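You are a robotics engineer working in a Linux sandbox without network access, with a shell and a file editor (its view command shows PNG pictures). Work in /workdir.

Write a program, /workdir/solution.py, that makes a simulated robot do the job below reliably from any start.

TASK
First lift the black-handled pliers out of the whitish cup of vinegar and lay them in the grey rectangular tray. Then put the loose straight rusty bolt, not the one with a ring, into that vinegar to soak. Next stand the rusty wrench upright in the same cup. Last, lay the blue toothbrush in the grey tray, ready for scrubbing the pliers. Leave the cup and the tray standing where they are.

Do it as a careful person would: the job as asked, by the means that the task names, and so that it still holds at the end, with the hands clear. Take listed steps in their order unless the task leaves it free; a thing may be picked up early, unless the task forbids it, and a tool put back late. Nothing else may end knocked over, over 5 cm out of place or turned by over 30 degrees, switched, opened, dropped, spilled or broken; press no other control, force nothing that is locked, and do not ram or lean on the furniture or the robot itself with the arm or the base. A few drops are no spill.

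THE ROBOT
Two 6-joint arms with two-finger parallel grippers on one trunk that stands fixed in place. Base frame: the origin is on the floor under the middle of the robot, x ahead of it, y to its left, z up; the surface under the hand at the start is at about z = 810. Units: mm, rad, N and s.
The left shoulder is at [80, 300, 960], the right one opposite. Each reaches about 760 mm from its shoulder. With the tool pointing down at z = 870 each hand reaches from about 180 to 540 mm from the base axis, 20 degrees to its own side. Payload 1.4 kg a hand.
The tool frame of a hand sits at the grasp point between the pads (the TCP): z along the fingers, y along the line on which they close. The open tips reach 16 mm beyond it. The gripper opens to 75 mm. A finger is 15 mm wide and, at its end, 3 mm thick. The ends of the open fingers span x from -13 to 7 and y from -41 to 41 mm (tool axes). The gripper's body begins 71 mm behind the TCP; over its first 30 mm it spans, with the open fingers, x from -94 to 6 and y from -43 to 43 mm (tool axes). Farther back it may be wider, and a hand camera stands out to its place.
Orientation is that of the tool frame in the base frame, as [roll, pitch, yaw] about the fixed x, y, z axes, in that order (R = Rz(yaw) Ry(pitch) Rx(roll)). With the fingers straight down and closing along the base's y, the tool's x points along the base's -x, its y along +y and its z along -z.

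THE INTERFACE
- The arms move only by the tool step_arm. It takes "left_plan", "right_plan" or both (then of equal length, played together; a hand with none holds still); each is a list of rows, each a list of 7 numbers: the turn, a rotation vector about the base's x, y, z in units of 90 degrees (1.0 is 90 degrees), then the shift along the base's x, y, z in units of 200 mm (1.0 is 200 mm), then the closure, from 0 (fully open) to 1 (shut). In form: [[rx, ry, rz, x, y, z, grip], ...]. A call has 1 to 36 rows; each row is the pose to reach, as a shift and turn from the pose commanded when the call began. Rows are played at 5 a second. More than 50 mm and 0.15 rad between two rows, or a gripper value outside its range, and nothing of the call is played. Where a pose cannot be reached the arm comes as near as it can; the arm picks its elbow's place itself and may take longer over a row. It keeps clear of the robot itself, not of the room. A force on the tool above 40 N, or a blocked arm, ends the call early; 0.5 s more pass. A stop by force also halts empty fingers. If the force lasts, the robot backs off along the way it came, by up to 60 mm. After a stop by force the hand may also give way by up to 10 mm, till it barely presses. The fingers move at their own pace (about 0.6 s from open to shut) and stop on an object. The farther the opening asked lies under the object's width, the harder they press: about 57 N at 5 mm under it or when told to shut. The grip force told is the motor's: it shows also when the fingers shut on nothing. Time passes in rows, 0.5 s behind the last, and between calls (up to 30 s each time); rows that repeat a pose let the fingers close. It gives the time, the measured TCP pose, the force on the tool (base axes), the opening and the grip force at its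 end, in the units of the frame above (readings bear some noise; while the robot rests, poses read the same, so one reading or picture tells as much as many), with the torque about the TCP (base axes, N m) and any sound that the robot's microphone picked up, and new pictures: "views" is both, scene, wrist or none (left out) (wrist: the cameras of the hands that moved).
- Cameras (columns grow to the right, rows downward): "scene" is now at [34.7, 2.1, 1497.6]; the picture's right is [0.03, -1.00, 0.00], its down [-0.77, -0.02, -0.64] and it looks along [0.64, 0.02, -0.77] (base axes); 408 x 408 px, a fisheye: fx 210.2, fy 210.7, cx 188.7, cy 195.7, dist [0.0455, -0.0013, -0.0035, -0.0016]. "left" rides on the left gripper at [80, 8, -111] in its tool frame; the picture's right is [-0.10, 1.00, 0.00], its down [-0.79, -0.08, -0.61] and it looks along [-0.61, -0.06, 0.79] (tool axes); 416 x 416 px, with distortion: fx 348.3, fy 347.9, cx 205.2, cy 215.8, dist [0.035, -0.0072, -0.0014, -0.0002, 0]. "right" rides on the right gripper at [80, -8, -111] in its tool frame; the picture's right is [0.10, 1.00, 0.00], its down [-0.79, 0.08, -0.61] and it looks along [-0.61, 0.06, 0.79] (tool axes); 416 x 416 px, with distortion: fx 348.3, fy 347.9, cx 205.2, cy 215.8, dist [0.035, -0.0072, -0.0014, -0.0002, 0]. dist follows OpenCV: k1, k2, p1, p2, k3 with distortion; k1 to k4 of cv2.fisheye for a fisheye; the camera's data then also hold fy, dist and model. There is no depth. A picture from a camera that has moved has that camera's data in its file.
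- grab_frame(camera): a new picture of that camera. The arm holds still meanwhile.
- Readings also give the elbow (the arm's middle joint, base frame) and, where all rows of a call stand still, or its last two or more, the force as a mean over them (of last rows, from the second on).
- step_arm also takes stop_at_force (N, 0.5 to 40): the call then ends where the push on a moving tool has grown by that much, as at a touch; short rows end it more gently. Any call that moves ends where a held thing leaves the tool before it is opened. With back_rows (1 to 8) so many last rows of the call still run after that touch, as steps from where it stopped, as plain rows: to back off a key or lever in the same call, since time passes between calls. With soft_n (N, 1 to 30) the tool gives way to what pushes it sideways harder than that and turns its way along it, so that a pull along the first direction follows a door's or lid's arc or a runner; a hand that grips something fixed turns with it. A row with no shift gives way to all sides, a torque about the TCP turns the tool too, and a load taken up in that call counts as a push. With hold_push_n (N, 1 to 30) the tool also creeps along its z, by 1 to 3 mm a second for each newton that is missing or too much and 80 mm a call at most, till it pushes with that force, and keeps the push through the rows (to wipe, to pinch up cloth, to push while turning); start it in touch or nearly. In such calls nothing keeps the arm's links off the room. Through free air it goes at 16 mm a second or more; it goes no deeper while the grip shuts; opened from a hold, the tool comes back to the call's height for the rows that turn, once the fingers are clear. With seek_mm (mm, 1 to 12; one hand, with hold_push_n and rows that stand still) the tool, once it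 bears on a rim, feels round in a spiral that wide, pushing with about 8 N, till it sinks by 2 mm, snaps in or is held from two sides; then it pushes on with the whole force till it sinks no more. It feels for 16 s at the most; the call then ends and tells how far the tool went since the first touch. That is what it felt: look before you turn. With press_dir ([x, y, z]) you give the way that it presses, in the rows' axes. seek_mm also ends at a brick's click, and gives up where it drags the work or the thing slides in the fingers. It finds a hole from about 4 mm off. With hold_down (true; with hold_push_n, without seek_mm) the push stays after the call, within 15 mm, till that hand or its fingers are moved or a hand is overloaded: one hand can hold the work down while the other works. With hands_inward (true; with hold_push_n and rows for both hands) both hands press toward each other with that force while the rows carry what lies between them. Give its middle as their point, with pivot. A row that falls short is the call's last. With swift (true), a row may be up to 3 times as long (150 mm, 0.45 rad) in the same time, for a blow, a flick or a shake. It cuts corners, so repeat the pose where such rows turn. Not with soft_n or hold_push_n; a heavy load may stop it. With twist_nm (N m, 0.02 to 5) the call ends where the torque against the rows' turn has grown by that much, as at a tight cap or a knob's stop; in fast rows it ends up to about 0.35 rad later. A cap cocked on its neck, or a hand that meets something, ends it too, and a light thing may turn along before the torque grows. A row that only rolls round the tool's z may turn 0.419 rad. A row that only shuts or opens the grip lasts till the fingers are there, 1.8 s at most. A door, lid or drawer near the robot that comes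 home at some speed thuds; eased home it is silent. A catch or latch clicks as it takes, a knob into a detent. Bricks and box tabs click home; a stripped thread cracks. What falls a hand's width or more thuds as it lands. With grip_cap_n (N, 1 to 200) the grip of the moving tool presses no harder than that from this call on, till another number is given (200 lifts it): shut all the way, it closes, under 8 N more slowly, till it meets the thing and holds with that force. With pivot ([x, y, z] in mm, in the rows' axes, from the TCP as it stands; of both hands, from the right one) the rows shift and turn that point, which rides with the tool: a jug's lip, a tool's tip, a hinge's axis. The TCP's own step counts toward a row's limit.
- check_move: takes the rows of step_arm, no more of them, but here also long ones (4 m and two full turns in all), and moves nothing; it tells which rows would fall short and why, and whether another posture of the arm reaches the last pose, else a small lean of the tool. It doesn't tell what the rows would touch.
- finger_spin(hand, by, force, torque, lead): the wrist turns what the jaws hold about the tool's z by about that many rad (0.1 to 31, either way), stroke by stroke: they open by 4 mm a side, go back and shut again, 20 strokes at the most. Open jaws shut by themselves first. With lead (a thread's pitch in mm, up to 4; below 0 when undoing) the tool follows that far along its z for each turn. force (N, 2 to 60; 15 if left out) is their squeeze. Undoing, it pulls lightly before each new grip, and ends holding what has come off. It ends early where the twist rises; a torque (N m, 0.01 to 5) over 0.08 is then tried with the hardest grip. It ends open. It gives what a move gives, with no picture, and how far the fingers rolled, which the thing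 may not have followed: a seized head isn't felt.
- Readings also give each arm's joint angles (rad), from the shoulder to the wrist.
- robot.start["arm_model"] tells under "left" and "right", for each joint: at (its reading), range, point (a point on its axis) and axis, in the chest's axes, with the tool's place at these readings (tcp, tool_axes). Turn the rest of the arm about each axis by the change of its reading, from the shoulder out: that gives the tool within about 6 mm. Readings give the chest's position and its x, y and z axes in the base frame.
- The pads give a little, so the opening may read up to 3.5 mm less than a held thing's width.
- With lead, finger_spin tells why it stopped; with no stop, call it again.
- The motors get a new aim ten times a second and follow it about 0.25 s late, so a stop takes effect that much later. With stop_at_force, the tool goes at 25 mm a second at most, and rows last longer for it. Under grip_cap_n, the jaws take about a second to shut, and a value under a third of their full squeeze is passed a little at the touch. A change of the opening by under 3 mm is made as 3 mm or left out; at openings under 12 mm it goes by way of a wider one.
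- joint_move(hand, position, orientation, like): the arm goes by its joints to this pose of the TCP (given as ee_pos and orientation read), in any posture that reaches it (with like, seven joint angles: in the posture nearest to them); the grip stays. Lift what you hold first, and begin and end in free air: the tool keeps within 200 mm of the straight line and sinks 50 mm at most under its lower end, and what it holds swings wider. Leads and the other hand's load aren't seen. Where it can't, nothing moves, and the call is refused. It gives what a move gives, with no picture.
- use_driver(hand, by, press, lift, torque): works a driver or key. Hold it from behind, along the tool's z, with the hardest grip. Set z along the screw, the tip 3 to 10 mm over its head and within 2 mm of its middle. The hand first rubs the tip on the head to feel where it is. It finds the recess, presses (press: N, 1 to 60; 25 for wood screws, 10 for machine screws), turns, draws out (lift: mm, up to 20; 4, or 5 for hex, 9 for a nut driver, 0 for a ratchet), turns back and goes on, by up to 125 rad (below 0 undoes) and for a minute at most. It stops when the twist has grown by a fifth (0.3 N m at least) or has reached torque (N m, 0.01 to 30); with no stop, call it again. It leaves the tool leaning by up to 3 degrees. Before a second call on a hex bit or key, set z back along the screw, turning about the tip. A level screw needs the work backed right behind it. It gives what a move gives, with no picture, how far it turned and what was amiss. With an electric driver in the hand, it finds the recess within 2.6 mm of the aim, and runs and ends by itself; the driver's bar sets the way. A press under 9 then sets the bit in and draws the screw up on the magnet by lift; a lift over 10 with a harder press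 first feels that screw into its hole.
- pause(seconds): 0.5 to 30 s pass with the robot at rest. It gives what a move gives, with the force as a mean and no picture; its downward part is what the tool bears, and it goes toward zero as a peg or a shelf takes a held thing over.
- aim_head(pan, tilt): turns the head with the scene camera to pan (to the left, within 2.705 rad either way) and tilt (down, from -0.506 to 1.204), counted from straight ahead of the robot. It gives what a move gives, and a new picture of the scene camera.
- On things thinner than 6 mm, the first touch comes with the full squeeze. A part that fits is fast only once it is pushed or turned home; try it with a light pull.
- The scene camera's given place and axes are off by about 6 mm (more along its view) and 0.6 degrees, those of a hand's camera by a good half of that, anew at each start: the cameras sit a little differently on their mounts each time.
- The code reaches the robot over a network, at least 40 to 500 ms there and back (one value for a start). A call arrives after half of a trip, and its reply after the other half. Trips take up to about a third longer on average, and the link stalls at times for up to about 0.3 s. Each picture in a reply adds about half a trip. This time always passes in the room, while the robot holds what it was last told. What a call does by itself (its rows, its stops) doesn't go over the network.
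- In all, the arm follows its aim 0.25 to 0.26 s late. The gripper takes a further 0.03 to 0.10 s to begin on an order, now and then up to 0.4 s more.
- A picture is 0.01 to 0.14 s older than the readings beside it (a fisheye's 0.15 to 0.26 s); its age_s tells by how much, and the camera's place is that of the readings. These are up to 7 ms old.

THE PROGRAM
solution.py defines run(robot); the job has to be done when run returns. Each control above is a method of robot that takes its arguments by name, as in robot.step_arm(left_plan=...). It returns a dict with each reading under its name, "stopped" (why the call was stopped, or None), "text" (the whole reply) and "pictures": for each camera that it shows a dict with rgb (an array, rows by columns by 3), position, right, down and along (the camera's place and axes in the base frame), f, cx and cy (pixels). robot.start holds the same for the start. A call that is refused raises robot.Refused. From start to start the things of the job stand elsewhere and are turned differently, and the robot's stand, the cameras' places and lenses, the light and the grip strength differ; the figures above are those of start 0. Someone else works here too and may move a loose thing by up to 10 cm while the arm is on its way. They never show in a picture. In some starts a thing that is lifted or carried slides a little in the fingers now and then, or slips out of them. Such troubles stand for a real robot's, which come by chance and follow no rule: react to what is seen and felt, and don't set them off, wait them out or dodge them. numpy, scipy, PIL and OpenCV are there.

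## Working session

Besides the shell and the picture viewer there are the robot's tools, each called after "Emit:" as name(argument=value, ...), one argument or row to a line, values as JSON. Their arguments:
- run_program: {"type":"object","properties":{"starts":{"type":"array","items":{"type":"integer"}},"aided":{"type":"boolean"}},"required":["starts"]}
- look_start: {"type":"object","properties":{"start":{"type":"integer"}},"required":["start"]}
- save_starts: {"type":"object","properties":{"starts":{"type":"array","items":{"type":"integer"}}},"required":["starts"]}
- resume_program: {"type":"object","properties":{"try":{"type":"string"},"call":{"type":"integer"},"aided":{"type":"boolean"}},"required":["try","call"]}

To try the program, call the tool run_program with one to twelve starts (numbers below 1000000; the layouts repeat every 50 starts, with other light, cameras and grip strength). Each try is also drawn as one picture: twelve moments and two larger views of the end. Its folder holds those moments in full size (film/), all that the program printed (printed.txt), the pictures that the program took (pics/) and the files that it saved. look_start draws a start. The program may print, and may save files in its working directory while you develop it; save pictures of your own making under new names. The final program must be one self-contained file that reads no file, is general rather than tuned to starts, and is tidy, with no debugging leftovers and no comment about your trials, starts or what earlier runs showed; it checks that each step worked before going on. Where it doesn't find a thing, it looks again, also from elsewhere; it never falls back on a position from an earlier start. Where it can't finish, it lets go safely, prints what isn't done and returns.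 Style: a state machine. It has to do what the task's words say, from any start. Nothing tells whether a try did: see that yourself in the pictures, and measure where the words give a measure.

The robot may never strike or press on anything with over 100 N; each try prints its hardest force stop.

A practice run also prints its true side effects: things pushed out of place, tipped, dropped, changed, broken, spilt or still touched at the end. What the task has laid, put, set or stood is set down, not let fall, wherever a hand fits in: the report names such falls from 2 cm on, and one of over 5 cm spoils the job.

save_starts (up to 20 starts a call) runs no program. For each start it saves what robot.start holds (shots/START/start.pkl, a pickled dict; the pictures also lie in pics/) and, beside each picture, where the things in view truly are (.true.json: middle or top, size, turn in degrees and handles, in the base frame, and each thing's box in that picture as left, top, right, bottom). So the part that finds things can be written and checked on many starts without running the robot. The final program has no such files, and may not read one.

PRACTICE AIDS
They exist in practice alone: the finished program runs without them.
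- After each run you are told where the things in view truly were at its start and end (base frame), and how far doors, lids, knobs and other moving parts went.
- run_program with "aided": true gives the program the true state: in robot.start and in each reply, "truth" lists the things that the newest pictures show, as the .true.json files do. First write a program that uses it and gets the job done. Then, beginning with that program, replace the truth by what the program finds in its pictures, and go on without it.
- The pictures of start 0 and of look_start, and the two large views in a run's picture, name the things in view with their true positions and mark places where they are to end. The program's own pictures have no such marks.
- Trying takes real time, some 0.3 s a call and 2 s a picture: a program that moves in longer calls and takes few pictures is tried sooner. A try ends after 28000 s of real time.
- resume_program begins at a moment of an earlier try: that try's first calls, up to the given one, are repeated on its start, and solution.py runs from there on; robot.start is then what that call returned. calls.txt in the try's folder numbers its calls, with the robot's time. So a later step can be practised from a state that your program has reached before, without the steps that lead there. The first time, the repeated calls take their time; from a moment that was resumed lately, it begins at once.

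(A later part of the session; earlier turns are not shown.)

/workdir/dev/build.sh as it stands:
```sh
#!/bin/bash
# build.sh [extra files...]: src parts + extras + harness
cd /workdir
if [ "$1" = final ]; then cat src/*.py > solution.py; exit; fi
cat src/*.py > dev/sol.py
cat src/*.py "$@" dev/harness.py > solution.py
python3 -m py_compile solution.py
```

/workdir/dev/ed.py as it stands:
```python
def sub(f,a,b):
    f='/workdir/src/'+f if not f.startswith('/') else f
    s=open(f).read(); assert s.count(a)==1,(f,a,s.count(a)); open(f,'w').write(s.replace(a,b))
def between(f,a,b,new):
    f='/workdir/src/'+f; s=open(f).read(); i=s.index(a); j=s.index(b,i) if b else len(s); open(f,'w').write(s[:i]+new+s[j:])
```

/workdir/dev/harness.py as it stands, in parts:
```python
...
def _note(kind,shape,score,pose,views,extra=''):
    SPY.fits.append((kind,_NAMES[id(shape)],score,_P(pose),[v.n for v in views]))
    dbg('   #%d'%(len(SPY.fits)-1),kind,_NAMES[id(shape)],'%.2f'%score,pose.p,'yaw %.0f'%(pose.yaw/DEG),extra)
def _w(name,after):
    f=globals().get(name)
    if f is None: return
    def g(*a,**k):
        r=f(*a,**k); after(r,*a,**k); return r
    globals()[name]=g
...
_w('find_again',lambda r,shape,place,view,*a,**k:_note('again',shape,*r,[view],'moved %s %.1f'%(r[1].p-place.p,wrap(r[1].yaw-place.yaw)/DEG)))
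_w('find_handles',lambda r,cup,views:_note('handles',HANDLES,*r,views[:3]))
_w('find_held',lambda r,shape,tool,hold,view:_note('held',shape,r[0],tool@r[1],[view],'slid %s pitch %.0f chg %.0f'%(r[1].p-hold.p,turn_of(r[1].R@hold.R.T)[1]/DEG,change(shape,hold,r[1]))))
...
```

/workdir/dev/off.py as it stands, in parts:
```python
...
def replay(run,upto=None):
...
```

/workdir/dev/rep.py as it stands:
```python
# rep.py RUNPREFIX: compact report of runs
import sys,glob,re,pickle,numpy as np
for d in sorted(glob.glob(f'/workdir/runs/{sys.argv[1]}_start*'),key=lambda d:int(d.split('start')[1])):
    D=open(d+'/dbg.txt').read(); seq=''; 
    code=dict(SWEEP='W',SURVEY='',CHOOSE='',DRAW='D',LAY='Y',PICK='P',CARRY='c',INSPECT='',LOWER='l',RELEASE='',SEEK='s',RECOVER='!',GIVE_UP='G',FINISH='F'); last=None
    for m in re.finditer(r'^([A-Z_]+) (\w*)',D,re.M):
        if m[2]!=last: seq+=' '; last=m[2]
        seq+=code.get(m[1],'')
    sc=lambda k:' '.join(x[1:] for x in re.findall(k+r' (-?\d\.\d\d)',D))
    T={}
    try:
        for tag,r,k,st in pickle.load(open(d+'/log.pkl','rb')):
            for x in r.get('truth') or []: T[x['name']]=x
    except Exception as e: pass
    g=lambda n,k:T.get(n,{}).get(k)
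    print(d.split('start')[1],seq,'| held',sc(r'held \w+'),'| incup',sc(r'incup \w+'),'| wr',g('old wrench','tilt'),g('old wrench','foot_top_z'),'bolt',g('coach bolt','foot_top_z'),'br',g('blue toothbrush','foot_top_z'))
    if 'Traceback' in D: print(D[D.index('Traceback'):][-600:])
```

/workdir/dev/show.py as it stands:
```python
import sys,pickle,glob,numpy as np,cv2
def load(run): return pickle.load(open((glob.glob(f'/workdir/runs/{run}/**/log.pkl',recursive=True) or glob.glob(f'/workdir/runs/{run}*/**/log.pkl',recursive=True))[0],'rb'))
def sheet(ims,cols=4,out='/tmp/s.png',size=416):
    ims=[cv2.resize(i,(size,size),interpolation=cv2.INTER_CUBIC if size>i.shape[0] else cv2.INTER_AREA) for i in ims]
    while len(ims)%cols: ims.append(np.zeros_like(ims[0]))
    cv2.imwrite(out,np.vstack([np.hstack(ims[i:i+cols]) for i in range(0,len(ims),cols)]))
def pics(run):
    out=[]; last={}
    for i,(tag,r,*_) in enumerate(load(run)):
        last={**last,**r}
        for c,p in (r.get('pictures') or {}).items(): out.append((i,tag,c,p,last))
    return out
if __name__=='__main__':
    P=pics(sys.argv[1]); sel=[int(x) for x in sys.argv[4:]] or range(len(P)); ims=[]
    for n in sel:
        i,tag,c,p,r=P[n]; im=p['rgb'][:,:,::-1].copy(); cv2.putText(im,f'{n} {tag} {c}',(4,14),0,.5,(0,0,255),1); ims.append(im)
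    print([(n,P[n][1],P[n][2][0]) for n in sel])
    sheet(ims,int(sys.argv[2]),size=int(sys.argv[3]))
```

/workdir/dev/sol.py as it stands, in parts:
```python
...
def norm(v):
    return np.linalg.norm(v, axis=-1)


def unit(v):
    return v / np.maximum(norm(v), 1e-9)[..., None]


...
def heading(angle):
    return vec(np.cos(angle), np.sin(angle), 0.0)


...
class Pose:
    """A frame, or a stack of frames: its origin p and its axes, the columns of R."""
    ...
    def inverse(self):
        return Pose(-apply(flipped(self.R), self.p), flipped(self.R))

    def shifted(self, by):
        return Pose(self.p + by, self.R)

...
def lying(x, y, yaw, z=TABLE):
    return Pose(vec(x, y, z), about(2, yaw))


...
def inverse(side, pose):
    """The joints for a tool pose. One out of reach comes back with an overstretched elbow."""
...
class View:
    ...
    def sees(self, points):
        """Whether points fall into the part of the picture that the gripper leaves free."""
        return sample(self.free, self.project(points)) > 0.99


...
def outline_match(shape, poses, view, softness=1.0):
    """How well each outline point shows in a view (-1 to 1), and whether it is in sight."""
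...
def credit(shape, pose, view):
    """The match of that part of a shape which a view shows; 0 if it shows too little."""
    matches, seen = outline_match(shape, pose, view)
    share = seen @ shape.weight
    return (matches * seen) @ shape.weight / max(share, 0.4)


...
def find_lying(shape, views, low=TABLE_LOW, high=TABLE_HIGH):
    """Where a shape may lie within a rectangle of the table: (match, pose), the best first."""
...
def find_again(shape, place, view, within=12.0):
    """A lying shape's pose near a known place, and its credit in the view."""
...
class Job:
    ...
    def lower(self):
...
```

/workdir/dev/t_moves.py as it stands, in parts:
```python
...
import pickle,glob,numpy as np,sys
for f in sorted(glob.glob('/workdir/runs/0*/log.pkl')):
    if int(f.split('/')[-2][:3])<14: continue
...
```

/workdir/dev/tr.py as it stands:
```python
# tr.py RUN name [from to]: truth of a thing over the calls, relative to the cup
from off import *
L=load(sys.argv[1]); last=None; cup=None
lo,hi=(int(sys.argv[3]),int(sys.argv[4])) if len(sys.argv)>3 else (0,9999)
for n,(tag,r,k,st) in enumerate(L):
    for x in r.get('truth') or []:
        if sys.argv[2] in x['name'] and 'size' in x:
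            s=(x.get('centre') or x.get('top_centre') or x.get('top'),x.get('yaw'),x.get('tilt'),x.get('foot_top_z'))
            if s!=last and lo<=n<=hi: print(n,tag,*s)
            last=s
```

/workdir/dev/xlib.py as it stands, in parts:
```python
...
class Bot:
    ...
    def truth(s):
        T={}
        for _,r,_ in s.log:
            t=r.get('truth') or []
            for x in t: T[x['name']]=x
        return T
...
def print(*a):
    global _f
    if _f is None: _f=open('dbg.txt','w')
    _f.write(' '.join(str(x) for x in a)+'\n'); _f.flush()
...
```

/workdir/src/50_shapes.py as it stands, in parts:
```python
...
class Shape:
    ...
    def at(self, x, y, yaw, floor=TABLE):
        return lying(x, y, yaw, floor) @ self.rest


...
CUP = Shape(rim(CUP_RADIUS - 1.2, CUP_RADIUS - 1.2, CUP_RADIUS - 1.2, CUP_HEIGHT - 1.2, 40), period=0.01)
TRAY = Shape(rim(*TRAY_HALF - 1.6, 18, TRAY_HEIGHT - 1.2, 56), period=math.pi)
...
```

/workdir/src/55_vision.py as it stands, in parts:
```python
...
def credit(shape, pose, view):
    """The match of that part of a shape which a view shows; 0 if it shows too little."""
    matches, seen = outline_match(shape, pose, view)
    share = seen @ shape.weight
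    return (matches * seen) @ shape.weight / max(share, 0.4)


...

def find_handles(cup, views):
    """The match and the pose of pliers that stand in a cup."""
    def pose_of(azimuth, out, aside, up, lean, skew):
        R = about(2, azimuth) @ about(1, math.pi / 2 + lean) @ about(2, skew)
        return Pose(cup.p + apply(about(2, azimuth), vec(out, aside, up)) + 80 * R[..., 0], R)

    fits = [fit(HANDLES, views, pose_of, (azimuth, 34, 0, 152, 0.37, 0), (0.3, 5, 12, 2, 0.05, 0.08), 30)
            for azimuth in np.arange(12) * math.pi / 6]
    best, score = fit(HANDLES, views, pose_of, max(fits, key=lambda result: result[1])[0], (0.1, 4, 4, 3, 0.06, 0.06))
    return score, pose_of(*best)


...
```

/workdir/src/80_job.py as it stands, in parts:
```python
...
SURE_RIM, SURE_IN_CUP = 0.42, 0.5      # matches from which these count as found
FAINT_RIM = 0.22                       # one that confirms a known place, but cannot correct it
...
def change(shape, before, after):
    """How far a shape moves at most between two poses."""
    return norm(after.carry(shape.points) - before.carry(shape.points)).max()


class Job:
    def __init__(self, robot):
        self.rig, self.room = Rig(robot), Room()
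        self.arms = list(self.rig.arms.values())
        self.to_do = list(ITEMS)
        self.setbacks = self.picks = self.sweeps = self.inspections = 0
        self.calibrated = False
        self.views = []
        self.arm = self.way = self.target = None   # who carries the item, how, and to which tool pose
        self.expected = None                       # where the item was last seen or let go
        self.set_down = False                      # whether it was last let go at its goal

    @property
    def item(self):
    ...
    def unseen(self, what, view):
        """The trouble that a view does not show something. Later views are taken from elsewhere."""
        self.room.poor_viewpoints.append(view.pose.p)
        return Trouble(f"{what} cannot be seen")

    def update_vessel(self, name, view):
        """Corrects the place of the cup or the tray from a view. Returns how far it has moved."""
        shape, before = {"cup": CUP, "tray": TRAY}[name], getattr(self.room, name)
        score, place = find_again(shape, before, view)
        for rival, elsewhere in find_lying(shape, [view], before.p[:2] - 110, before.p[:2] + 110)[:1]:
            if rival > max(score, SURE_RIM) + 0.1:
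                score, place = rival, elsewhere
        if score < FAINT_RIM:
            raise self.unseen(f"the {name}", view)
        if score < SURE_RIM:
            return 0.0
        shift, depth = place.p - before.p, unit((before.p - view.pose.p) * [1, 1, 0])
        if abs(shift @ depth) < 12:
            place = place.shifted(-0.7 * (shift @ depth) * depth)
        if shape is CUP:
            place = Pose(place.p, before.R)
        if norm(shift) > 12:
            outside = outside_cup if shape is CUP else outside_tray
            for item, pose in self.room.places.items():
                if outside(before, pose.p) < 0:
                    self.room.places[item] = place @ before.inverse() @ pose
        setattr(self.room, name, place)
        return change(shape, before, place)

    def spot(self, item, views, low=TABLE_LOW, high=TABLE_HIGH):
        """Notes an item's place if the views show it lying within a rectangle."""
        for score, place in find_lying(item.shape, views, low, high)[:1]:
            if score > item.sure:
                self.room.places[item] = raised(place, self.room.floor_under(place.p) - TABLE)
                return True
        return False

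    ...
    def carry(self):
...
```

Emit:
run_program(
  starts=[28,34,50,52,55,58],
  aided=true,
)

```text
start 28: the program ran to its end; ended at 438 s after 164 calls; force stops 0; side effects: none; picture: runs/022_start28/film.png
truly, at the start (base frame, mm): long-nose pliers middle [701.0, 54.0, 889.0], turned -155.0 degrees; soaking tray middle [702.0, -273.0, 832.0], turned 68.0 degrees; coach bolt middle [488.0, -239.0, 822.0], turned -86.0 degrees; fish print cup middle [690.0, 60.0, 877.0], turned -90.0 degrees; old wrench middle [563.0, 152.0, 814.0], turned -70.0 degrees; soak cup top [690.0, 60.0, 814.0], turned -90.0 degrees; blue toothbrush middle [546.0, -243.0, 818.0], turned -96.0 degrees; eye bolt middle [730.0, 350.0, 814.0], turned -60.0 degrees; pliers handle middle [692.0, 78.0, 893.0], turned to -0.0 degrees (shut 0.0, open 42.0)
truly, at the end (base frame, mm): long-nose pliers middle [723.0, -306.0, 819.0], turned -94.0 degrees; soaking tray middle [702.0, -273.0, 832.0], turned 68.0 degrees; fish print cup middle [689.0, 61.0, 877.0], turned -90.0 degrees; old wrench middle [686.0, 41.0, 894.0], turned 116.0 degrees; soak cup top [689.0, 61.0, 814.0], turned -90.0 degrees; blue toothbrush middle [597.0, -214.0, 818.0], turned -113.0 degrees; green toothbrush middle [640.0, -600.0, 818.0], turned -70.0 degrees
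truly, parts that move: pliers handle turns from 0 (shut) to 42 (open) degrees: -0 at the start, -0 to -0 on the way, 0 at the end
Done: the pliers into the tray.
Done: the bolt into the cup.
Done: the wrench into the cup.
Done: the toothbrush into the tray.

start 34: the program ran to its end; ended at 495 s after 184 calls; force stops 0; side effects: none; picture: runs/022_start34/film.png
truly, at the start (base frame, mm): long-nose pliers middle [591.0, 98.0, 889.0], turned -155.0 degrees; soaking tray middle [559.0, -88.0, 832.0], turned 80.0 degrees; coach bolt middle [310.0, -83.0, 822.0], turned 56.0 degrees; fish print cup middle [580.0, 104.0, 877.0], turned -90.0 degrees; old wrench middle [404.0, 314.0, 814.0], turned -142.0 degrees; blue toothbrush middle [518.0, -347.0, 818.0], turned 4.0 degrees; eye bolt middle [620.0, 394.0, 814.0], turned -60.0 degrees; pliers handle middle [582.0, 122.0, 893.0], turned to -0.0 degrees (shut 0.0, open 42.0); green toothbrush middle [590.0, -500.0, 818.0], turned -70.0 degrees; hinge middle [633.0, 520.0, 813.0], turned -15.0 degrees; rinse cup middle [810.0, -206.0, 877.0], turned -60.0 degrees; plain cup middle [800.0, 444.0, 877.0], turned -90.0 degrees
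truly, at the end (base frame, mm): long-nose pliers middle [584.0, -113.0, 819.0], turned -89.0 degrees; soaking tray middle [557.0, -88.0, 832.0], turned 79.0 degrees; fish print cup middle [580.0, 104.0, 877.0], turned -90.0 degrees; old wrench middle [545.0, 100.0, 899.0], turned -5.0 degrees; blue toothbrush middle [528.0, -85.0, 822.0], turned 88.0 degrees; green toothbrush middle [590.0, -500.0, 818.0], turned -70.0 degrees; hinge middle [633.0, 520.0, 813.0], turned -15.0 degrees; eye bolt middle [620.0, 394.0, 814.0], turned -60.0 degrees
truly, parts that move: pliers handle turns from 0 (shut) to 42 (open) degrees: -0 at the start, -0 to -0 on the way, -0 at the end; dial turns from 0 (shut) to 355 (open) degrees: 0 at the start, 0 to 0 on the way, 0 at the end
Done: the pliers into the tray.
Done: the bolt into the cup.
Trouble in PICK: the fingers closed to 0 mm on the wrench.
Done: the wrench into the cup.
Trouble in PICK: the right arm stopped in row 7 (right hand): the held thing left the tool; the commanded pose is now the measured one.
Done: the toothbrush into the tray.

start 50: the program ran to its end; ended at 474 s after 164 calls; force stops 0; side effects: none; picture: runs/022_start50/film.png
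truly, at the start (base frame, mm): long-nose pliers middle [678.0, 54.0, 889.0], turned -155.0 degrees; soaking tray middle [692.0, -139.0, 832.0], turned 69.0 degrees; coach bolt middle [487.0, -144.0, 822.0], turned 37.0 degrees; fish print cup middle [667.0, 60.0, 877.0], turned -90.0 degrees; old wrench middle [457.0, 0.0, 814.0], turned 79.0 degrees; soak cup top [667.0, 60.0, 814.0], turned -90.0 degrees; blue toothbrush middle [647.0, -404.0, 818.0], turned 46.0 degrees; eye bolt middle [707.0, 350.0, 814.0], turned -60.0 degrees; green toothbrush middle [590.0, -600.0, 818.0], turned -70.0 degrees; pliers handle middle [669.0, 78.0, 893.0], turned to -0.0 degrees (shut 0.0, open 42.0)
truly, at the end (base frame, mm): long-nose pliers middle [719.0, -168.0, 819.0], turned -106.0 degrees; soaking tray middle [692.0, -139.0, 832.0], turned 69.0 degrees; fish print cup middle [668.0, 61.0, 877.0], turned -90.0 degrees; old wrench middle [666.0, 91.0, 899.0], turned 59.0 degrees; soak cup top [668.0, 61.0, 814.0], turned -90.0 degrees; blue toothbrush middle [675.0, -140.0, 822.0], turned 79.0 degrees; green toothbrush middle [590.0, -600.0, 818.0], turned -70.0 degrees
truly, parts that move: pliers handle turns from 0 (shut) to 42 (open) degrees: -0 at the start, -0 to -0 on the way, -0 at the end
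Done: the pliers into the tray.
Done: the bolt into the cup.
Done: the wrench into the cup.
Done: the toothbrush into the tray.

start 52: the program ran to its end; ended at 417 s after 164 calls; force stops 0; side effects: none; picture: runs/022_start52/film.png
truly, at the start (base frame, mm): long-nose pliers middle [591.0, 148.0, 889.0], turned -155.0 degrees; soaking tray middle [602.0, -84.0, 832.0], turned 71.0 degrees; coach bolt middle [412.0, 4.0, 822.0], turned -55.0 degrees; fish print cup middle [580.0, 154.0, 877.0], turned -90.0 degrees; old wrench middle [429.0, 315.0, 814.0], turned -167.0 degrees; blue toothbrush middle [491.0, -304.0, 818.0], turned 0.0 degrees; pliers handle middle [582.0, 172.0, 893.0], turned to -0.0 degrees (shut 0.0, open 42.0); green toothbrush middle [590.0, -550.0, 818.0], turned -70.0 degrees; rinse cup middle [810.0, -156.0, 877.0], turned -60.0 degrees; plain cup middle [800.0, 494.0, 877.0], turned -90.0 degrees
truly, at the end (base frame, mm): long-nose pliers middle [597.0, -107.0, 819.0], turned 70.0 degrees; soaking tray middle [602.0, -84.0, 832.0], turned 71.0 degrees; fish print cup middle [580.0, 154.0, 877.0], turned -90.0 degrees; blue toothbrush middle [582.0, -78.0, 822.0], turned 57.0 degrees; green toothbrush middle [590.0, -550.0, 818.0], turned -70.0 degrees; hinge middle [633.0, 570.0, 813.0], turned -15.0 degrees
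truly, parts that move: pliers handle turns from 0 (shut) to 42 (open) degrees: -0 at the start, -0 to -0 on the way, -0 at the end
Done: the pliers into the tray.
Done: the bolt into the cup.
Done: the wrench into the cup.
Done: the toothbrush into the tray.

start 55: the program ran to its end; ended at 638 s after 238 calls; force stops 0; side effects: none; picture: runs/022_start55/film.png
truly, at the start (base frame, mm): long-nose pliers middle [591.0, 79.0, 889.0], turned -155.0 degrees; soaking tray middle [606.0, -153.0, 832.0], turned 100.0 degrees; coach bolt middle [357.0, -110.0, 822.0], turned 174.0 degrees; fish print cup middle [580.0, 85.0, 877.0], turned -90.0 degrees; old wrench middle [471.0, 229.0, 814.0], turned 147.0 degrees; blue toothbrush middle [414.0, -389.0, 818.0], turned 158.0 degrees; eye bolt middle [620.0, 375.0, 814.0], turned -60.0 degrees; pliers handle middle [582.0, 103.0, 893.0], turned to -0.0 degrees (shut 0.0, open 42.0); steel scourer middle [720.0, -500.0, 827.0], turned -90.0 degrees; rinse cup middle [810.0, -225.0, 877.0], turned -60.0 degrees; plain cup middle [800.0, 425.0, 877.0], turned -90.0 degrees
truly, at the end (base frame, mm): long-nose pliers middle [647.0, -145.0, 819.0], turned -75.0 degrees; soaking tray middle [609.0, -153.0, 832.0], turned 98.0 degrees; fish print cup middle [581.0, 85.0, 877.0], turned -89.0 degrees; old wrench middle [578.0, 54.0, 899.0], turned 106.0 degrees; soak cup top [581.0, 85.0, 814.0], turned -89.0 degrees; blue toothbrush middle [600.0, -160.0, 822.0], turned -67.0 degrees; green toothbrush middle [590.0, -500.0, 818.0], turned -70.0 degrees; hinge middle [633.0, 501.0, 813.0], turned -15.0 degrees; eye bolt middle [620.0, 375.0, 814.0], turned -60.0 degrees
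truly, parts that move: pliers handle turns from 0 (shut) to 42 (open) degrees: -0 at the start, -0 to -0 on the way, -0 at the end
Done: the pliers into the tray.
Trouble in PICK: the right arm stopped in row 7 (right hand): the held thing left the tool; the commanded pose is now the measured one.
Done: the bolt into the cup.
Trouble in PICK: the left arm stopped in row 6 (left hand): the held thing left the tool; the commanded pose is now the measured one.
Trouble in PICK: the left arm stopped in row 7 (left hand): the held thing left the tool; the commanded pose is now the measured one.
Done: the wrench into the cup.
Trouble in PICK: the fingers closed to 0 mm on the toothbrush.
Done: the toothbrush into the tray.

start 58: the program ran to its end; ended at 568 s after 193 calls; force stops 0; side effects: none; picture: runs/022_start58/film.png
truly, at the start (base frame, mm): long-nose pliers middle [641.0, 124.0, 889.0], turned -155.0 degrees; soaking tray middle [657.0, -87.0, 832.0], turned -69.0 degrees; coach bolt middle [496.0, -176.0, 822.0], turned -41.0 degrees; fish print cup middle [630.0, 130.0, 877.0], turned -90.0 degrees; old wrench middle [543.0, 309.0, 814.0], turned -5.0 degrees; blue toothbrush middle [399.0, -348.0, 818.0], turned 35.0 degrees; pliers handle middle [632.0, 148.0, 893.0], turned to -0.0 degrees (shut 0.0, open 42.0)
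truly, at the end (base frame, mm): long-nose pliers middle [677.0, -68.0, 819.0], turned -74.0 degrees; soaking tray middle [655.0, -88.0, 832.0], turned -69.0 degrees; fish print cup middle [630.0, 130.0, 877.0], turned -91.0 degrees; old wrench middle [596.0, 133.0, 899.0], turned -31.0 degrees; blue toothbrush middle [647.0, -96.0, 822.0], turned 117.0 degrees; green toothbrush middle [640.0, -600.0, 818.0], turned -70.0 degrees
truly, parts that move: pliers handle turns from 0 (shut) to 42 (open) degrees: -0 at the start, -0 to -0 on the way, -0 at the end
Done: the pliers into the tray.
Done: the bolt into the cup.
Done: the wrench into the cup.
Done: the toothbrush into the tray.
```

```bash
cd /workdir/dev && OMP_NUM_THREADS=1 python3 rep.py 022 | cut -c1-300; sed -n '/PICK toothbrush/,$p' ../runs/022_start28/dbg.txt | cut -c1-200; OMP_NUM_THREADS=1 python3 tr.py 022_start28 'blue toothbrush' | tail -12
```

```text
28  WDYsPcls Pcls Pcls Pccls F | held .65 .83 .68 .53 .71 | incup .68 .76 | wr 73 [809.0, 979.0] bolt [809.0, 899.0] br [809.0, 828.0]
34  WDYsPcls Pccls P!sPccls P!sPcls F | held .70 .82 .81 .67 .69 .73 | incup .63 .75 | wr 98 [813.0, 986.0] bolt [809.0, 896.0] br [813.0, 832.0]
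50  WDYsPcls Pcls Pccls Pccls F | held .64 .85 .69 .68 .68 .66 | incup .70 .75 | wr 88 [811.0, 987.0] bolt [809.0, 894.0] br [813.0, 832.0]
52  WDYsPcls Pccls Pcls Pccls F | held .82 .86 .86 .70 .70 .72 | incup .53 .75 | wr 112 [810.0, 977.0] bolt [810.0, 898.0] br [813.0, 832.0]
55  WDYsPcls P!sPclsPcls P!sP!sPcls P!sPcls F | held .69 .82 .84 .67 .61 | incup .60 .63 | wr 78 [813.0, 985.0] bolt [807.0, 896.0] br [813.0, 832.0]
58  WDYsPcls PsPccls PclsPccls Pcls F | held .75 .87 .87 .79 .68 .69 .73 | incup .58 .74 | wr 99 [812.0, 986.0] bolt [808.0, 899.0] br [813.0, 832.0]
PICK toothbrush call 129 pic 30 t=359
   grasp IntoTray ('right', 1, array([-14. ,  29.3,  -0.4]))
   #28 again BRUSH 0.86 [ 543.1 -237.   816. ] yaw -96 moved [2.  5.9 0. ] 0.8
   settle [0.3 0.6 1.5] -> [0.1 1.2 0.3] 4
   closed to 12.7
CARRY toothbrush call 140 pic 31 t=378
   settle [2.  0.1 4.6] -> [ -0.6  -0.8 -10.1] 4
INSPECT toothbrush call 145 pic 31 t=386
   #29 held BRUSH 0.53 [ 703.8 -296.   888.2] yaw -114 slid [ 8.1  0.4 -0.3] pitch -2 chg 10
   #30 again TRAY 0.45 [ 692.3 -274.4  810. ] yaw 69 moved [-5.6  1.   0. ] 0.3
   #31 lying TRAY 0.55 [ 584.2 -205.5  810. ] yaw 68 next [0.48, 0.29]
CARRY toothbrush call 147 pic 32 t=392
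   settle [-3.1 -0.8 -6. ] -> [ 0.9 -1.5 -1.4] 2
INSPECT toothbrush call 151 pic 32 t=405
   #32 held BRUSH 0.71 [ 595.6 -217.2  891.3] yaw -114 slid [-0.7 -0.8  0.4] pitch 1 chg 2
   #33 again TRAY 0.28 [ 583.5 -213.6  810. ] yaw 66 moved [-0.8 -8.1  0. ] -1.8
   #34 lying TRAY 0.35 [ 581.4 -214.2  810. ] yaw 67 next [0.19, 0.18]
LOWER toothbrush call 153 pic 33 t=411
   settle [ 0.8 -0.4  5. ] -> [-1.1 -0.7 -1. ] 1
RELEASE toothbrush call 156 pic 33 t=416
SEEK toothbrush call 159 pic 33 t=422
   #35 lying BRUSH 0.84 [ 592.6 -213.4  816. ] yaw -114 next [0.84, 0.35]
   #36 again TRAY 0.29 [ 587.9 -207.3  810. ] yaw 69 moved [ 3.7 -1.8  0. ] 0.9
   #37 lying TRAY 0.37 [ 693.2 -281.3  810. ] yaw 69 next [0.34, 0.28]
CHOOSE toothbrush call 164 pic 34 t=434
FINISH  call 164 pic 34 t=434
143 carry [706.0, -293.0, 914.0] -113.0 29 [891.0, 936.0]
144 carry [706.0, -293.0, 897.0] -113.0 28 [875.0, 920.0]
145 inspect [705.0, -293.0, 896.0] -113.0 28 [874.0, 918.0]
147 carry [705.0, -293.0, 896.0] -113.0 28 [874.0, 919.0]
148 carry [595.0, -213.0, 893.0] -113.0 8 [881.0, 904.0]
149 carry [596.0, -213.0, 893.0] -113.0 8 [882.0, 905.0]
150 carry [599.0, -214.0, 897.0] -113.0 8 [886.0, 908.0]
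151 inspect [599.0, -215.0, 897.0] -113.0 9 [886.0, 908.0]
153 lower [598.0, -214.0, 857.0] -113.0 9 [847.0, 868.0]
154 lower [599.0, -214.0, 826.0] -113.0 9 [815.0, 836.0]
155 lower [597.0, -214.0, 820.0] -113.0 8 [809.0, 830.0]
157 release [597.0, -214.0, 818.0] -113.0 11 [809.0, 828.0]
```

View /workdir/runs/022_start28/film.png

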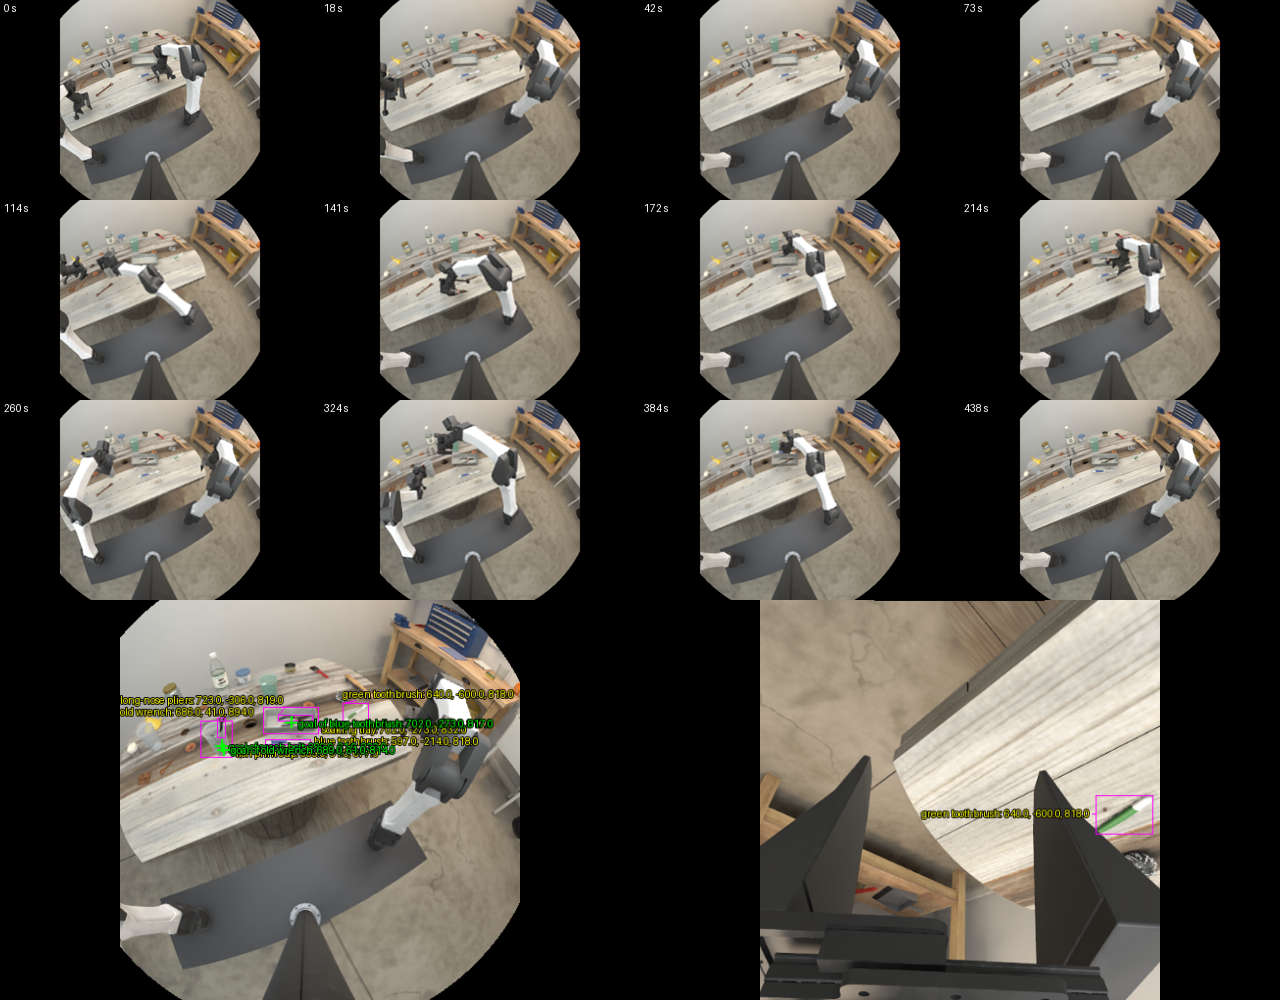

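```bash
cd /workdir/dev && cat fits.py; OMP_NUM_THREADS=1 python3 fits.py 022_start28 3 400 30 31 33 34 36 37
```

```text
# fits.py RUN cols size idx...   (idx: #n fit overlay, or cN = picture at call N)
from off import *
run=sys.argv[1]; rig,V,T=replay(run); by={v.n:v for v in V}
F=pickle.load(open(glob.glob(f'/workdir/runs/{run}/fits.pkl')[0],'rb')); ims=[]; size=int(sys.argv[3])
for a in sys.argv[4:]:
    if a[0]=='c':
        lo,*hi=[int(x) for x in a[1:].split('-')]
        for n in by:
            if lo<=n<=(hi[0] if hi else lo): im=cv2.resize(u8(by[n]),(size,size),interpolation=cv2.INTER_AREA); cv2.putText(im,f'c{n} {by[n].tag}',(3,12),0,.45,(0,0,255),1); ims.append(im)
        continue
    kind,name,score,(p,R),ns=F[int(a)]; sh=getattr(sol,name); pose=Pose(p,R); P=pose.carry(sh.points)
    for n in ns[:2]:
        im=crop(by[n],P.mean(0),norm(P-P.mean(0)).max()*1.15+25,size,[P]); cv2.putText(im,f'#{a} {name} {score:.2f}',(3,12),0,.45,(0,0,255),1); ims.append(im)
sheet(ims,int(sys.argv[2]),size=size)
```

View /tmp/s.png

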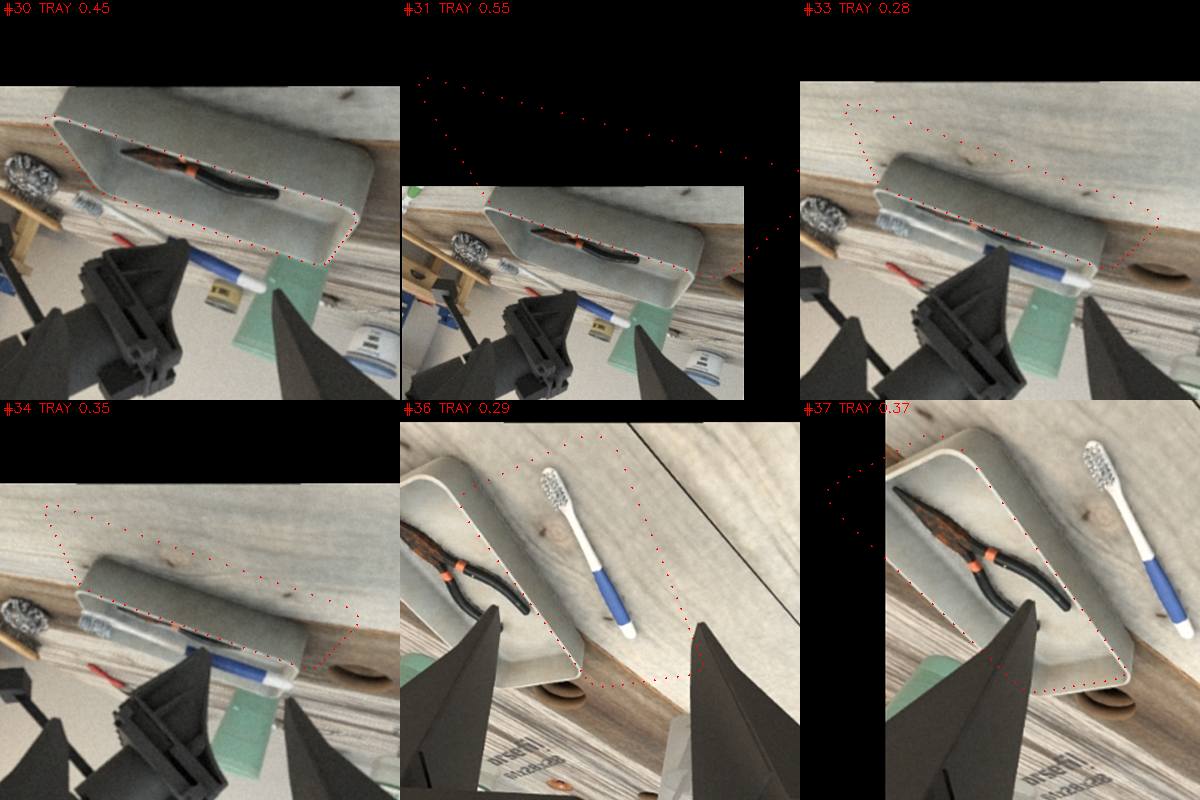

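```bash
cd /workdir/dev && cat > t_vessel.py <<'EOF'
from off import *
runs=sorted(os.path.basename(d) for d in glob.glob('/workdir/runs/0*') if d.split('/')[-1][:3] in ('016','019','020','021','022'))[int(sys.argv[1])::2]
rng=np.random.default_rng(1); out=[]
for run in runs:
    rig,V,T=replay(run); by={v.n:v for v in V}; L=load(run)
    F=pickle.load(open(f'/workdir/runs/{run}/fits.pkl','rb'))
    for kind,name,score,(p,R),ns in F:
        if kind!='again' or name not in('CUP','TRAY'): continue
        v=by[ns[0]]; shape=getattr(sol,name); before=Pose(*L[v.n][3]['room'][name.lower()])
        tr=v.truth['fish print cup' if name=='CUP' else 'soaking tray']
        if norm(before.p[:2]-tr['centre'][:2])>40: continue
        rec=dict(run=run,n=v.n,name=name,tag=v.tag)
        for key,prior in (('same',before),('moved',lying(*(before.p+rng.uniform(30,100)*heading(rng.uniform(0,7)))[:2],before.yaw+rng.uniform(-.2,.2)))):
            s,pl=find_again(shape,prior,v)
            riv=[(m,credit(shape,q,v),float(outline_match(shape,q,v)[1]@shape.weight),norm(q.p-before.p)) for m,q in find_lying(shape,[v],prior.p[:2]-110,prior.p[:2]+110)]
            rec[key]=(s,float(outline_match(shape,pl,v)[1]@shape.weight),norm(pl.p-before.p),riv)
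        out.append(rec)
pickle.dump(out,open(f'/tmp/vessel{sys.argv[1]}.pkl','wb'))
EOF
time (OMP_NUM_THREADS=1 python3 t_vessel.py 0 & OMP_NUM_THREADS=1 python3 t_vessel.py 1; wait)
cat > t_vessel2.py <<'EOF'
import pickle,numpy as np
np.set_printoptions(precision=2,suppress=True,linewidth=170)
D=[r for i in (0,1) for r in pickle.load(open(f'/tmp/vessel{i}.pkl','rb'))]
pc=lambda a,q=(0,2,10,25,50,90,98,100):np.percentile(a,q)
for name in ('CUP','TRAY'):
  for tag in ('draw','inspect','seek'):
    d=[r for r in D if r['name']==name and r['tag']==tag]
    if not d: continue
    print(name,tag,len(d))
    print('  true credit',pc([r['same'][0] for r in d]),' seen',pc([r['same'][1] for r in d]))
    print('  shift      ',pc([r['same'][2] for r in d]))
    print('  displaced prior credit',pc([r['moved'][0] for r in d if r['moved'][2]>15]))
    f=[max([x[1] for x in r[k][3] if x[3]>20],default=0) for r in d for k in ('same','moved')]
    print('  false rival credit',pc(f))
    f=[max([x[1] for x in r[k][3] if x[3]>20 and x[2]>.7],default=0) for r in d for k in ('same','moved')]
    print('  false rival credit, 70% seen',pc(f))
    print('  true rival credit',pc([max([x[1] for x in r['moved'][3] if x[3]<20],default=0) for r in d]))
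EOF
python3 t_vessel2.py
```

```text
CUP draw 30
  true credit [0.54 0.55 0.58 0.6  0.64 0.73 0.77 0.77]  seen [1. 1. 1. 1. 1. 1. 1. 1.]
  shift       [0.72 1.05 2.03 2.7  3.37 4.58 6.37 7.01]
  displaced prior credit [0.08 0.09 0.12 0.14 0.16 0.25 0.28 0.31]
  false rival credit [0.15 0.15 0.19 0.2  0.23 0.28 0.32 0.33]
  false rival credit, 70% seen [0.15 0.15 0.18 0.2  0.22 0.26 0.28 0.29]
  true rival credit [0.53 0.54 0.58 0.6  0.63 0.73 0.77 0.77]
CUP inspect 101
  true credit [0.59 0.63 0.76 0.82 0.86 0.9  0.92 0.92]  seen [1. 1. 1. 1. 1. 1. 1. 1.]
  shift       [0.05 0.19 0.4  0.92 2.02 4.05 5.33 5.62]
  displaced prior credit [0.04 0.04 0.09 0.12 0.17 0.24 0.36 0.38]
  false rival credit [0.13 0.14 0.18 0.2  0.24 0.31 0.35 0.46]
  false rival credit, 70% seen [0.13 0.14 0.17 0.19 0.23 0.3  0.33 0.46]
  true rival credit [0.59 0.63 0.76 0.82 0.86 0.9  0.92 0.92]
TRAY inspect 90
  true credit [0.23 0.26 0.45 0.51 0.6  0.74 0.79 0.83]  seen [0.77 0.86 0.93 0.95 0.98 1.   1.   1.  ]
  shift       [ 0.07  0.22  0.65  1.32  3.09  5.71 11.12 15.15]
  displaced prior credit [-0.04  0.04  0.09  0.12  0.16  0.33  0.49  0.51]
  false rival credit [0.15 0.22 0.27 0.33 0.4  0.64 0.72 0.77]
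  false rival credit, 70% seen [0.05 0.16 0.24 0.29 0.34 0.45 0.5  0.53]
  true rival credit [0.19 0.32 0.44 0.5  0.6  0.74 0.79 0.83]
TRAY seek 58
  true credit [0.68 0.7  0.78 0.82 0.88 0.94 0.96 0.96]  seen [0.63 0.66 0.67 0.69 0.74 0.93 1.   1.  ]
  shift       [0.43 0.56 1.32 2.27 3.83 6.93 8.41 8.94]
  displaced prior credit [0.07 0.09 0.11 0.15 0.21 0.53 0.6  0.61]
  false rival credit [0.2  0.23 0.31 0.44 0.51 0.63 0.69 0.75]
  false rival credit, 70% seen [0.19 0.22 0.27 0.34 0.43 0.56 0.64 0.66]
  true rival credit [0.65 0.67 0.78 0.82 0.88 0.94 0.95 0.96]
real	1m28.667s
user	2m52.052s
sys	0m1.367s
```

```bash
cd /workdir/dev && cat >> t_vessel2.py <<'EOF'
print()
for margin,seen in ((.1,.6),(.1,.7),(.05,.6),(.15,.6)):
  for name in ('CUP','TRAY'):
    res={}
    for r in D:
        if r['name']!=name: continue
        for k in ('same','moved'):
            s,_,d,riv=r[k]; b=max([x for x in riv if x[2]>seen],key=lambda x:x[1],default=(0,0,0,0))
            if b[1]>max(s+margin,.42): o='rival ok' if b[3]<20 else 'RIVAL BAD'
            elif s<.22: o='unseen'
            else: o='keep ok' if d<20 else 'KEEP BAD'
            res[k,o]=res.get((k,o),0)+1
    print(margin,seen,name,sorted(res.items()))
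print(sorted((round(r['same'][0],2),r['run'],r['n']) for r in D if r['same'][0]<.45))
EOF
python3 t_vessel2.py | tail -10
```

```text
0.1 0.6 CUP [(('moved', 'rival ok'), 131), (('same', 'keep ok'), 131)]
0.1 0.6 TRAY [(('moved', 'KEEP BAD'), 2), (('moved', 'RIVAL BAD'), 2), (('moved', 'rival ok'), 136), (('moved', 'unseen'), 8), (('same', 'keep ok'), 147), (('same', 'rival ok'), 1)]
0.1 0.7 CUP [(('moved', 'rival ok'), 131), (('same', 'keep ok'), 131)]
0.1 0.7 TRAY [(('moved', 'KEEP BAD'), 10), (('moved', 'RIVAL BAD'), 10), (('moved', 'rival ok'), 117), (('moved', 'unseen'), 11), (('same', 'keep ok'), 147), (('same', 'rival ok'), 1)]
0.05 0.6 CUP [(('moved', 'rival ok'), 131), (('same', 'keep ok'), 131)]
0.05 0.6 TRAY [(('moved', 'KEEP BAD'), 2), (('moved', 'RIVAL BAD'), 2), (('moved', 'rival ok'), 136), (('moved', 'unseen'), 8), (('same', 'keep ok'), 147), (('same', 'rival ok'), 1)]
0.15 0.6 CUP [(('moved', 'rival ok'), 131), (('same', 'keep ok'), 131)]
0.15 0.6 TRAY [(('moved', 'KEEP BAD'), 3), (('moved', 'RIVAL BAD'), 2), (('moved', 'rival ok'), 135), (('moved', 'unseen'), 8), (('same', 'keep ok'), 147), (('same', 'rival ok'), 1)]
[(np.float64(0.23), '016_start10', 69), (np.float64(0.24), '022_start28', 67), (np.float64(0.26), '021_start30', 155), (np.float64(0.33), '019_start16', 143), (np.float64(0.34), '021_start28', 68), (np.float64(0.36), '020_start25', 67), (np.float64(0.36), '022_start50', 70), (np.float64(0.38), '021_start33', 71), (np.float64(0.45), '019_start20', 70), (np.float64(0.45), '020_start24', 74), (np.float64(0.45), '022_start28', 146)]
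```

```bash
cd /workdir/dev && python3 - <<'EOF'
from ed import *
between('80_job.py','    def update_vessel(','    def spot(','''    def update_vessel(self, name, view):
        """Corrects the place of the cup or the tray from a view. Returns how far it has moved.

        That it stands somewhere quite else is believed once two views agree on it.
        """
        shape, outside = {"cup": (CUP, outside_cup), "tray": (TRAY, outside_tray)}[name]
        before = getattr(self.room, name)
        score, place = find_again(shape, before, view)
        rival, elsewhere = find_shifted(shape, before, view)
        if rival > max(score + 0.1, SURE_RIM):
            rumour, self.rumour = self.rumour or before, elsewhere
            if min(norm(elsewhere.p - before.p), norm(elsewhere.p - rumour.p)) > 15:
                raise self.unseen(f"the {name}'s rim", view)
            score, place = rival, elsewhere
        if score < FAINT_RIM:
            raise self.unseen(f"the {name}'s rim", view)
        if score < SURE_RIM:
            return 0.0
        self.rumour = None
        shift, depth = place.p - before.p, unit((before.p - view.pose.p) * [1, 1, 0])
        if abs(shift @ depth) < 12:    # distance is what a single view tells worst
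            place = place.shifted(-0.7 * (shift @ depth) * depth)
        turned = (place.yaw - before.yaw + shape.period / 2) % shape.period - shape.period / 2
        place = shape.at(*place.p[:2], before.yaw + turned)
        for item, pose in self.room.places.items():
            if norm(shift) > 12 and outside(before, pose.p) < 0:
                self.room.places[item] = place @ before.inverse() @ pose
        setattr(self.room, name, place)
        return change(shape, before, place)

''')
sub('80_job.py','''        self.set_down = False                      # whether it was last let go at its goal
''','''        self.set_down = False                      # whether it was last let go at its goal
        self.rumour = None                         # a new place of cup or tray that only one view has shown
''')
sub('55_vision.py','''"""The match of that part of a shape which a view shows; 0 if it shows too little."""''','''"""The match of that part of a shape which a view shows; less if it shows little."""''')
sub('55_vision.py','''def find_handles(cup, views):''','''def find_shifted(shape, place, view):
    """The best credit and pose of a lying shape that someone may have moved from a known place."""
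    found = [(credit(shape, pose, view), pose)
             for _, pose in find_lying(shape, [view], place.p[:2] - 110, place.p[:2] + 110)
             if view.sees(pose.carry(shape.points)).mean() > 0.6]
    return max(found, key=lambda result: result[0], default=(0.0, place))


def find_handles(cup, views):''')
sub('/workdir/dev/harness.py',"_w('find_handles',","_w('find_shifted',lambda r,shape,place,view:_note('shifted',shape,*r,[view]))\n_w('find_handles',")
EOF
./build.sh; grep -n "wrap(" ../src/*.py; grep -n "PICK bolt" -A22 ../runs/022_start55/dbg.txt | sed -n '8,40p' | cut -c1-170;  grep -n "PICK wrench" -A32 ../runs/022_start58/dbg.txt | sed -n '1,30p' | cut -c1-170
```

```text
../src/10_geometry.py:37:def wrap(angle):
54-   TROUBLE the right arm stopped in row 7 (right hand): the held thing left the tool; the commanded pose is now the measured one
55-RECOVER bolt call 91 pic 23 t=260
56-SEEK bolt call 93 pic 23 t=262
57-   #19 lying BOLT 0.96 [ 350.2 -108.9  818.4] yaw 176 next [0.5, 0.48]
58-CHOOSE bolt call 97 pic 24 t=272
59:PICK bolt call 97 pic 24 t=272
60-   grasp IntoCup None
61-   grasp OntoTable ('right', 1, array([25.7,  1.1,  0.5]))
62-   #20 again BOLT 0.93 [ 348.9 -108.8  818.4] yaw 176 moved [-1.3  0.1  0. ] -0.1
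63-   settle [-0.1  0.2 -0.4] -> [-0.1  0.2 -0.4] 0
64-   closed to 9.0
65-CARRY bolt call 104 pic 25 t=288
66-   settle [ 0.2 -0.7 -0.2] -> [ 0.2 -0.7 -0.2] 0
67-INSPECT bolt call 105 pic 25 t=294
68-   #21 held BOLT 0.82 [364.   45.8 868.1] yaw -88 slid [-2.9 -0.3  0.4] pitch -0 chg 3
69-LOWER bolt call 107 pic 26 t=301
70-   settle [-0.1  0.4  1.7] -> [-0.1  0.4  1.7] 0
71-RELEASE bolt call 108 pic 26 t=304
72-SEEK bolt call 111 pic 26 t=310
73-   #22 lying BOLT 0.95 [365.3  45.2 818.4] yaw -87 next [0.5, 0.38]
74-CHOOSE bolt call 114 pic 27 t=320
75:PICK bolt call 114 pic 27 t=320
76-   grasp IntoCup ('left', 0, array([22.9, -6.4,  9.4]))
77-   #23 again BOLT 0.93 [364.4  43.2 818.4] yaw -88 moved [-0.9 -2.   0. ] -0.5
78-   settle [-0.8  1.1 -1.2] -> [ 0.5  0.8 -0.8] 3
79-   closed to 8.8
80-CARRY bolt call 124 pic 28 t=340
81-   settle [-1.5  1.3 -0.9] -> [-1.5  1.3 -0.9] 0
82-INSPECT bolt call 125 pic 28 t=347
83-   #24 held BOLT 0.84 [ 584.4   87.9 1001.8] yaw -19 slid [ 2.4  1.1 -0.8] pitch 0 chg 3
84-   #25 again CUP 0.84 [577.6  88.3 810. ] yaw -2 moved [-2.7 -0.1  0. ] -8.5
85-   #26 lying CUP 0.86 [577.8  88.3 810. ] yaw 1 next [0.28, 0.2]
86-LOWER bolt call 128 pic 29 t=355
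77:PICK wrench call 117 pic 29 t=338
78-   grasp IntoCup None
79-   grasp OntoTable ('left', 0, array([-37.9,   5. ,  -0.1]))
80-   #28 again WRENCH 0.81 [535.6 309.3 814. ] yaw -5 moved [1.4 0.  0. ] 0.0
81-   settle [-0.7 -0.5  0. ] -> [-0.7 -0.5  0. ] 0
82-   closed to 11.8
83-CARRY wrench call 125 pic 30 t=362
84-   settle [-0.6  0.9 -0.8] -> [-0.6  0.9 -0.8] 0
85-INSPECT wrench call 126 pic 30 t=367
86-   #29 held WRENCH 0.79 [423.9 144.6 864.3] yaw -77 slid [-3.2  0.1  1.2] pitch 1 chg 4
87-LOWER wrench call 128 pic 31 t=376
88-   settle [-1.2 -1.7  4.5] -> [ 0.3 -2.2  2.4] 2
89-RELEASE wrench call 131 pic 31 t=381
90-SEEK wrench call 134 pic 31 t=387
91-   #30 lying WRENCH 0.94 [424.4 147.4 814. ] yaw -77 next [0.27, 0.24]
92-CHOOSE wrench call 138 pic 32 t=401
93:PICK wrench call 138 pic 32 t=401
94-   grasp IntoCup ('left', 1, array([-52.5,  -5.8,   0.3]))
95-   #31 again WRENCH 0.89 [422.6 144.7 814. ] yaw -77 moved [-1.8 -2.6  0. ] -0.3
96-   settle [-0.4  0.6 -0.7] -> [-0.4  0.6 -0.7] 0
97-   closed to 13.4
98-CARRY wrench call 146 pic 33 t=425
99-   settle [ 0.2  2.  -0.2] -> [ 0.2  2.  -0.2] 0
100-INSPECT wrench call 148 pic 33 t=435
101-   #32 held WRENCH 0.68 [ 588.2  141.5 1045.2] yaw -4 slid [ 3.9  1.8 -0.4] pitch 0 chg 6
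102-   #33 again CUP 0.84 [619.5 131.7 810. ] yaw 16 moved [-0.9  1.8  0. ] 13.5
103-   #34 lying CUP 0.86 [619.5 131.8 810. ] yaw -2 next [0.24, 0.19]
104-CARRY wrench call 150 pic 34 t=442
105-   settle [-0.4 -0.2 -5.2] -> [-0.5 -0.6  0.2] 2
106-INSPECT wrench call 153 pic 34 t=447
```

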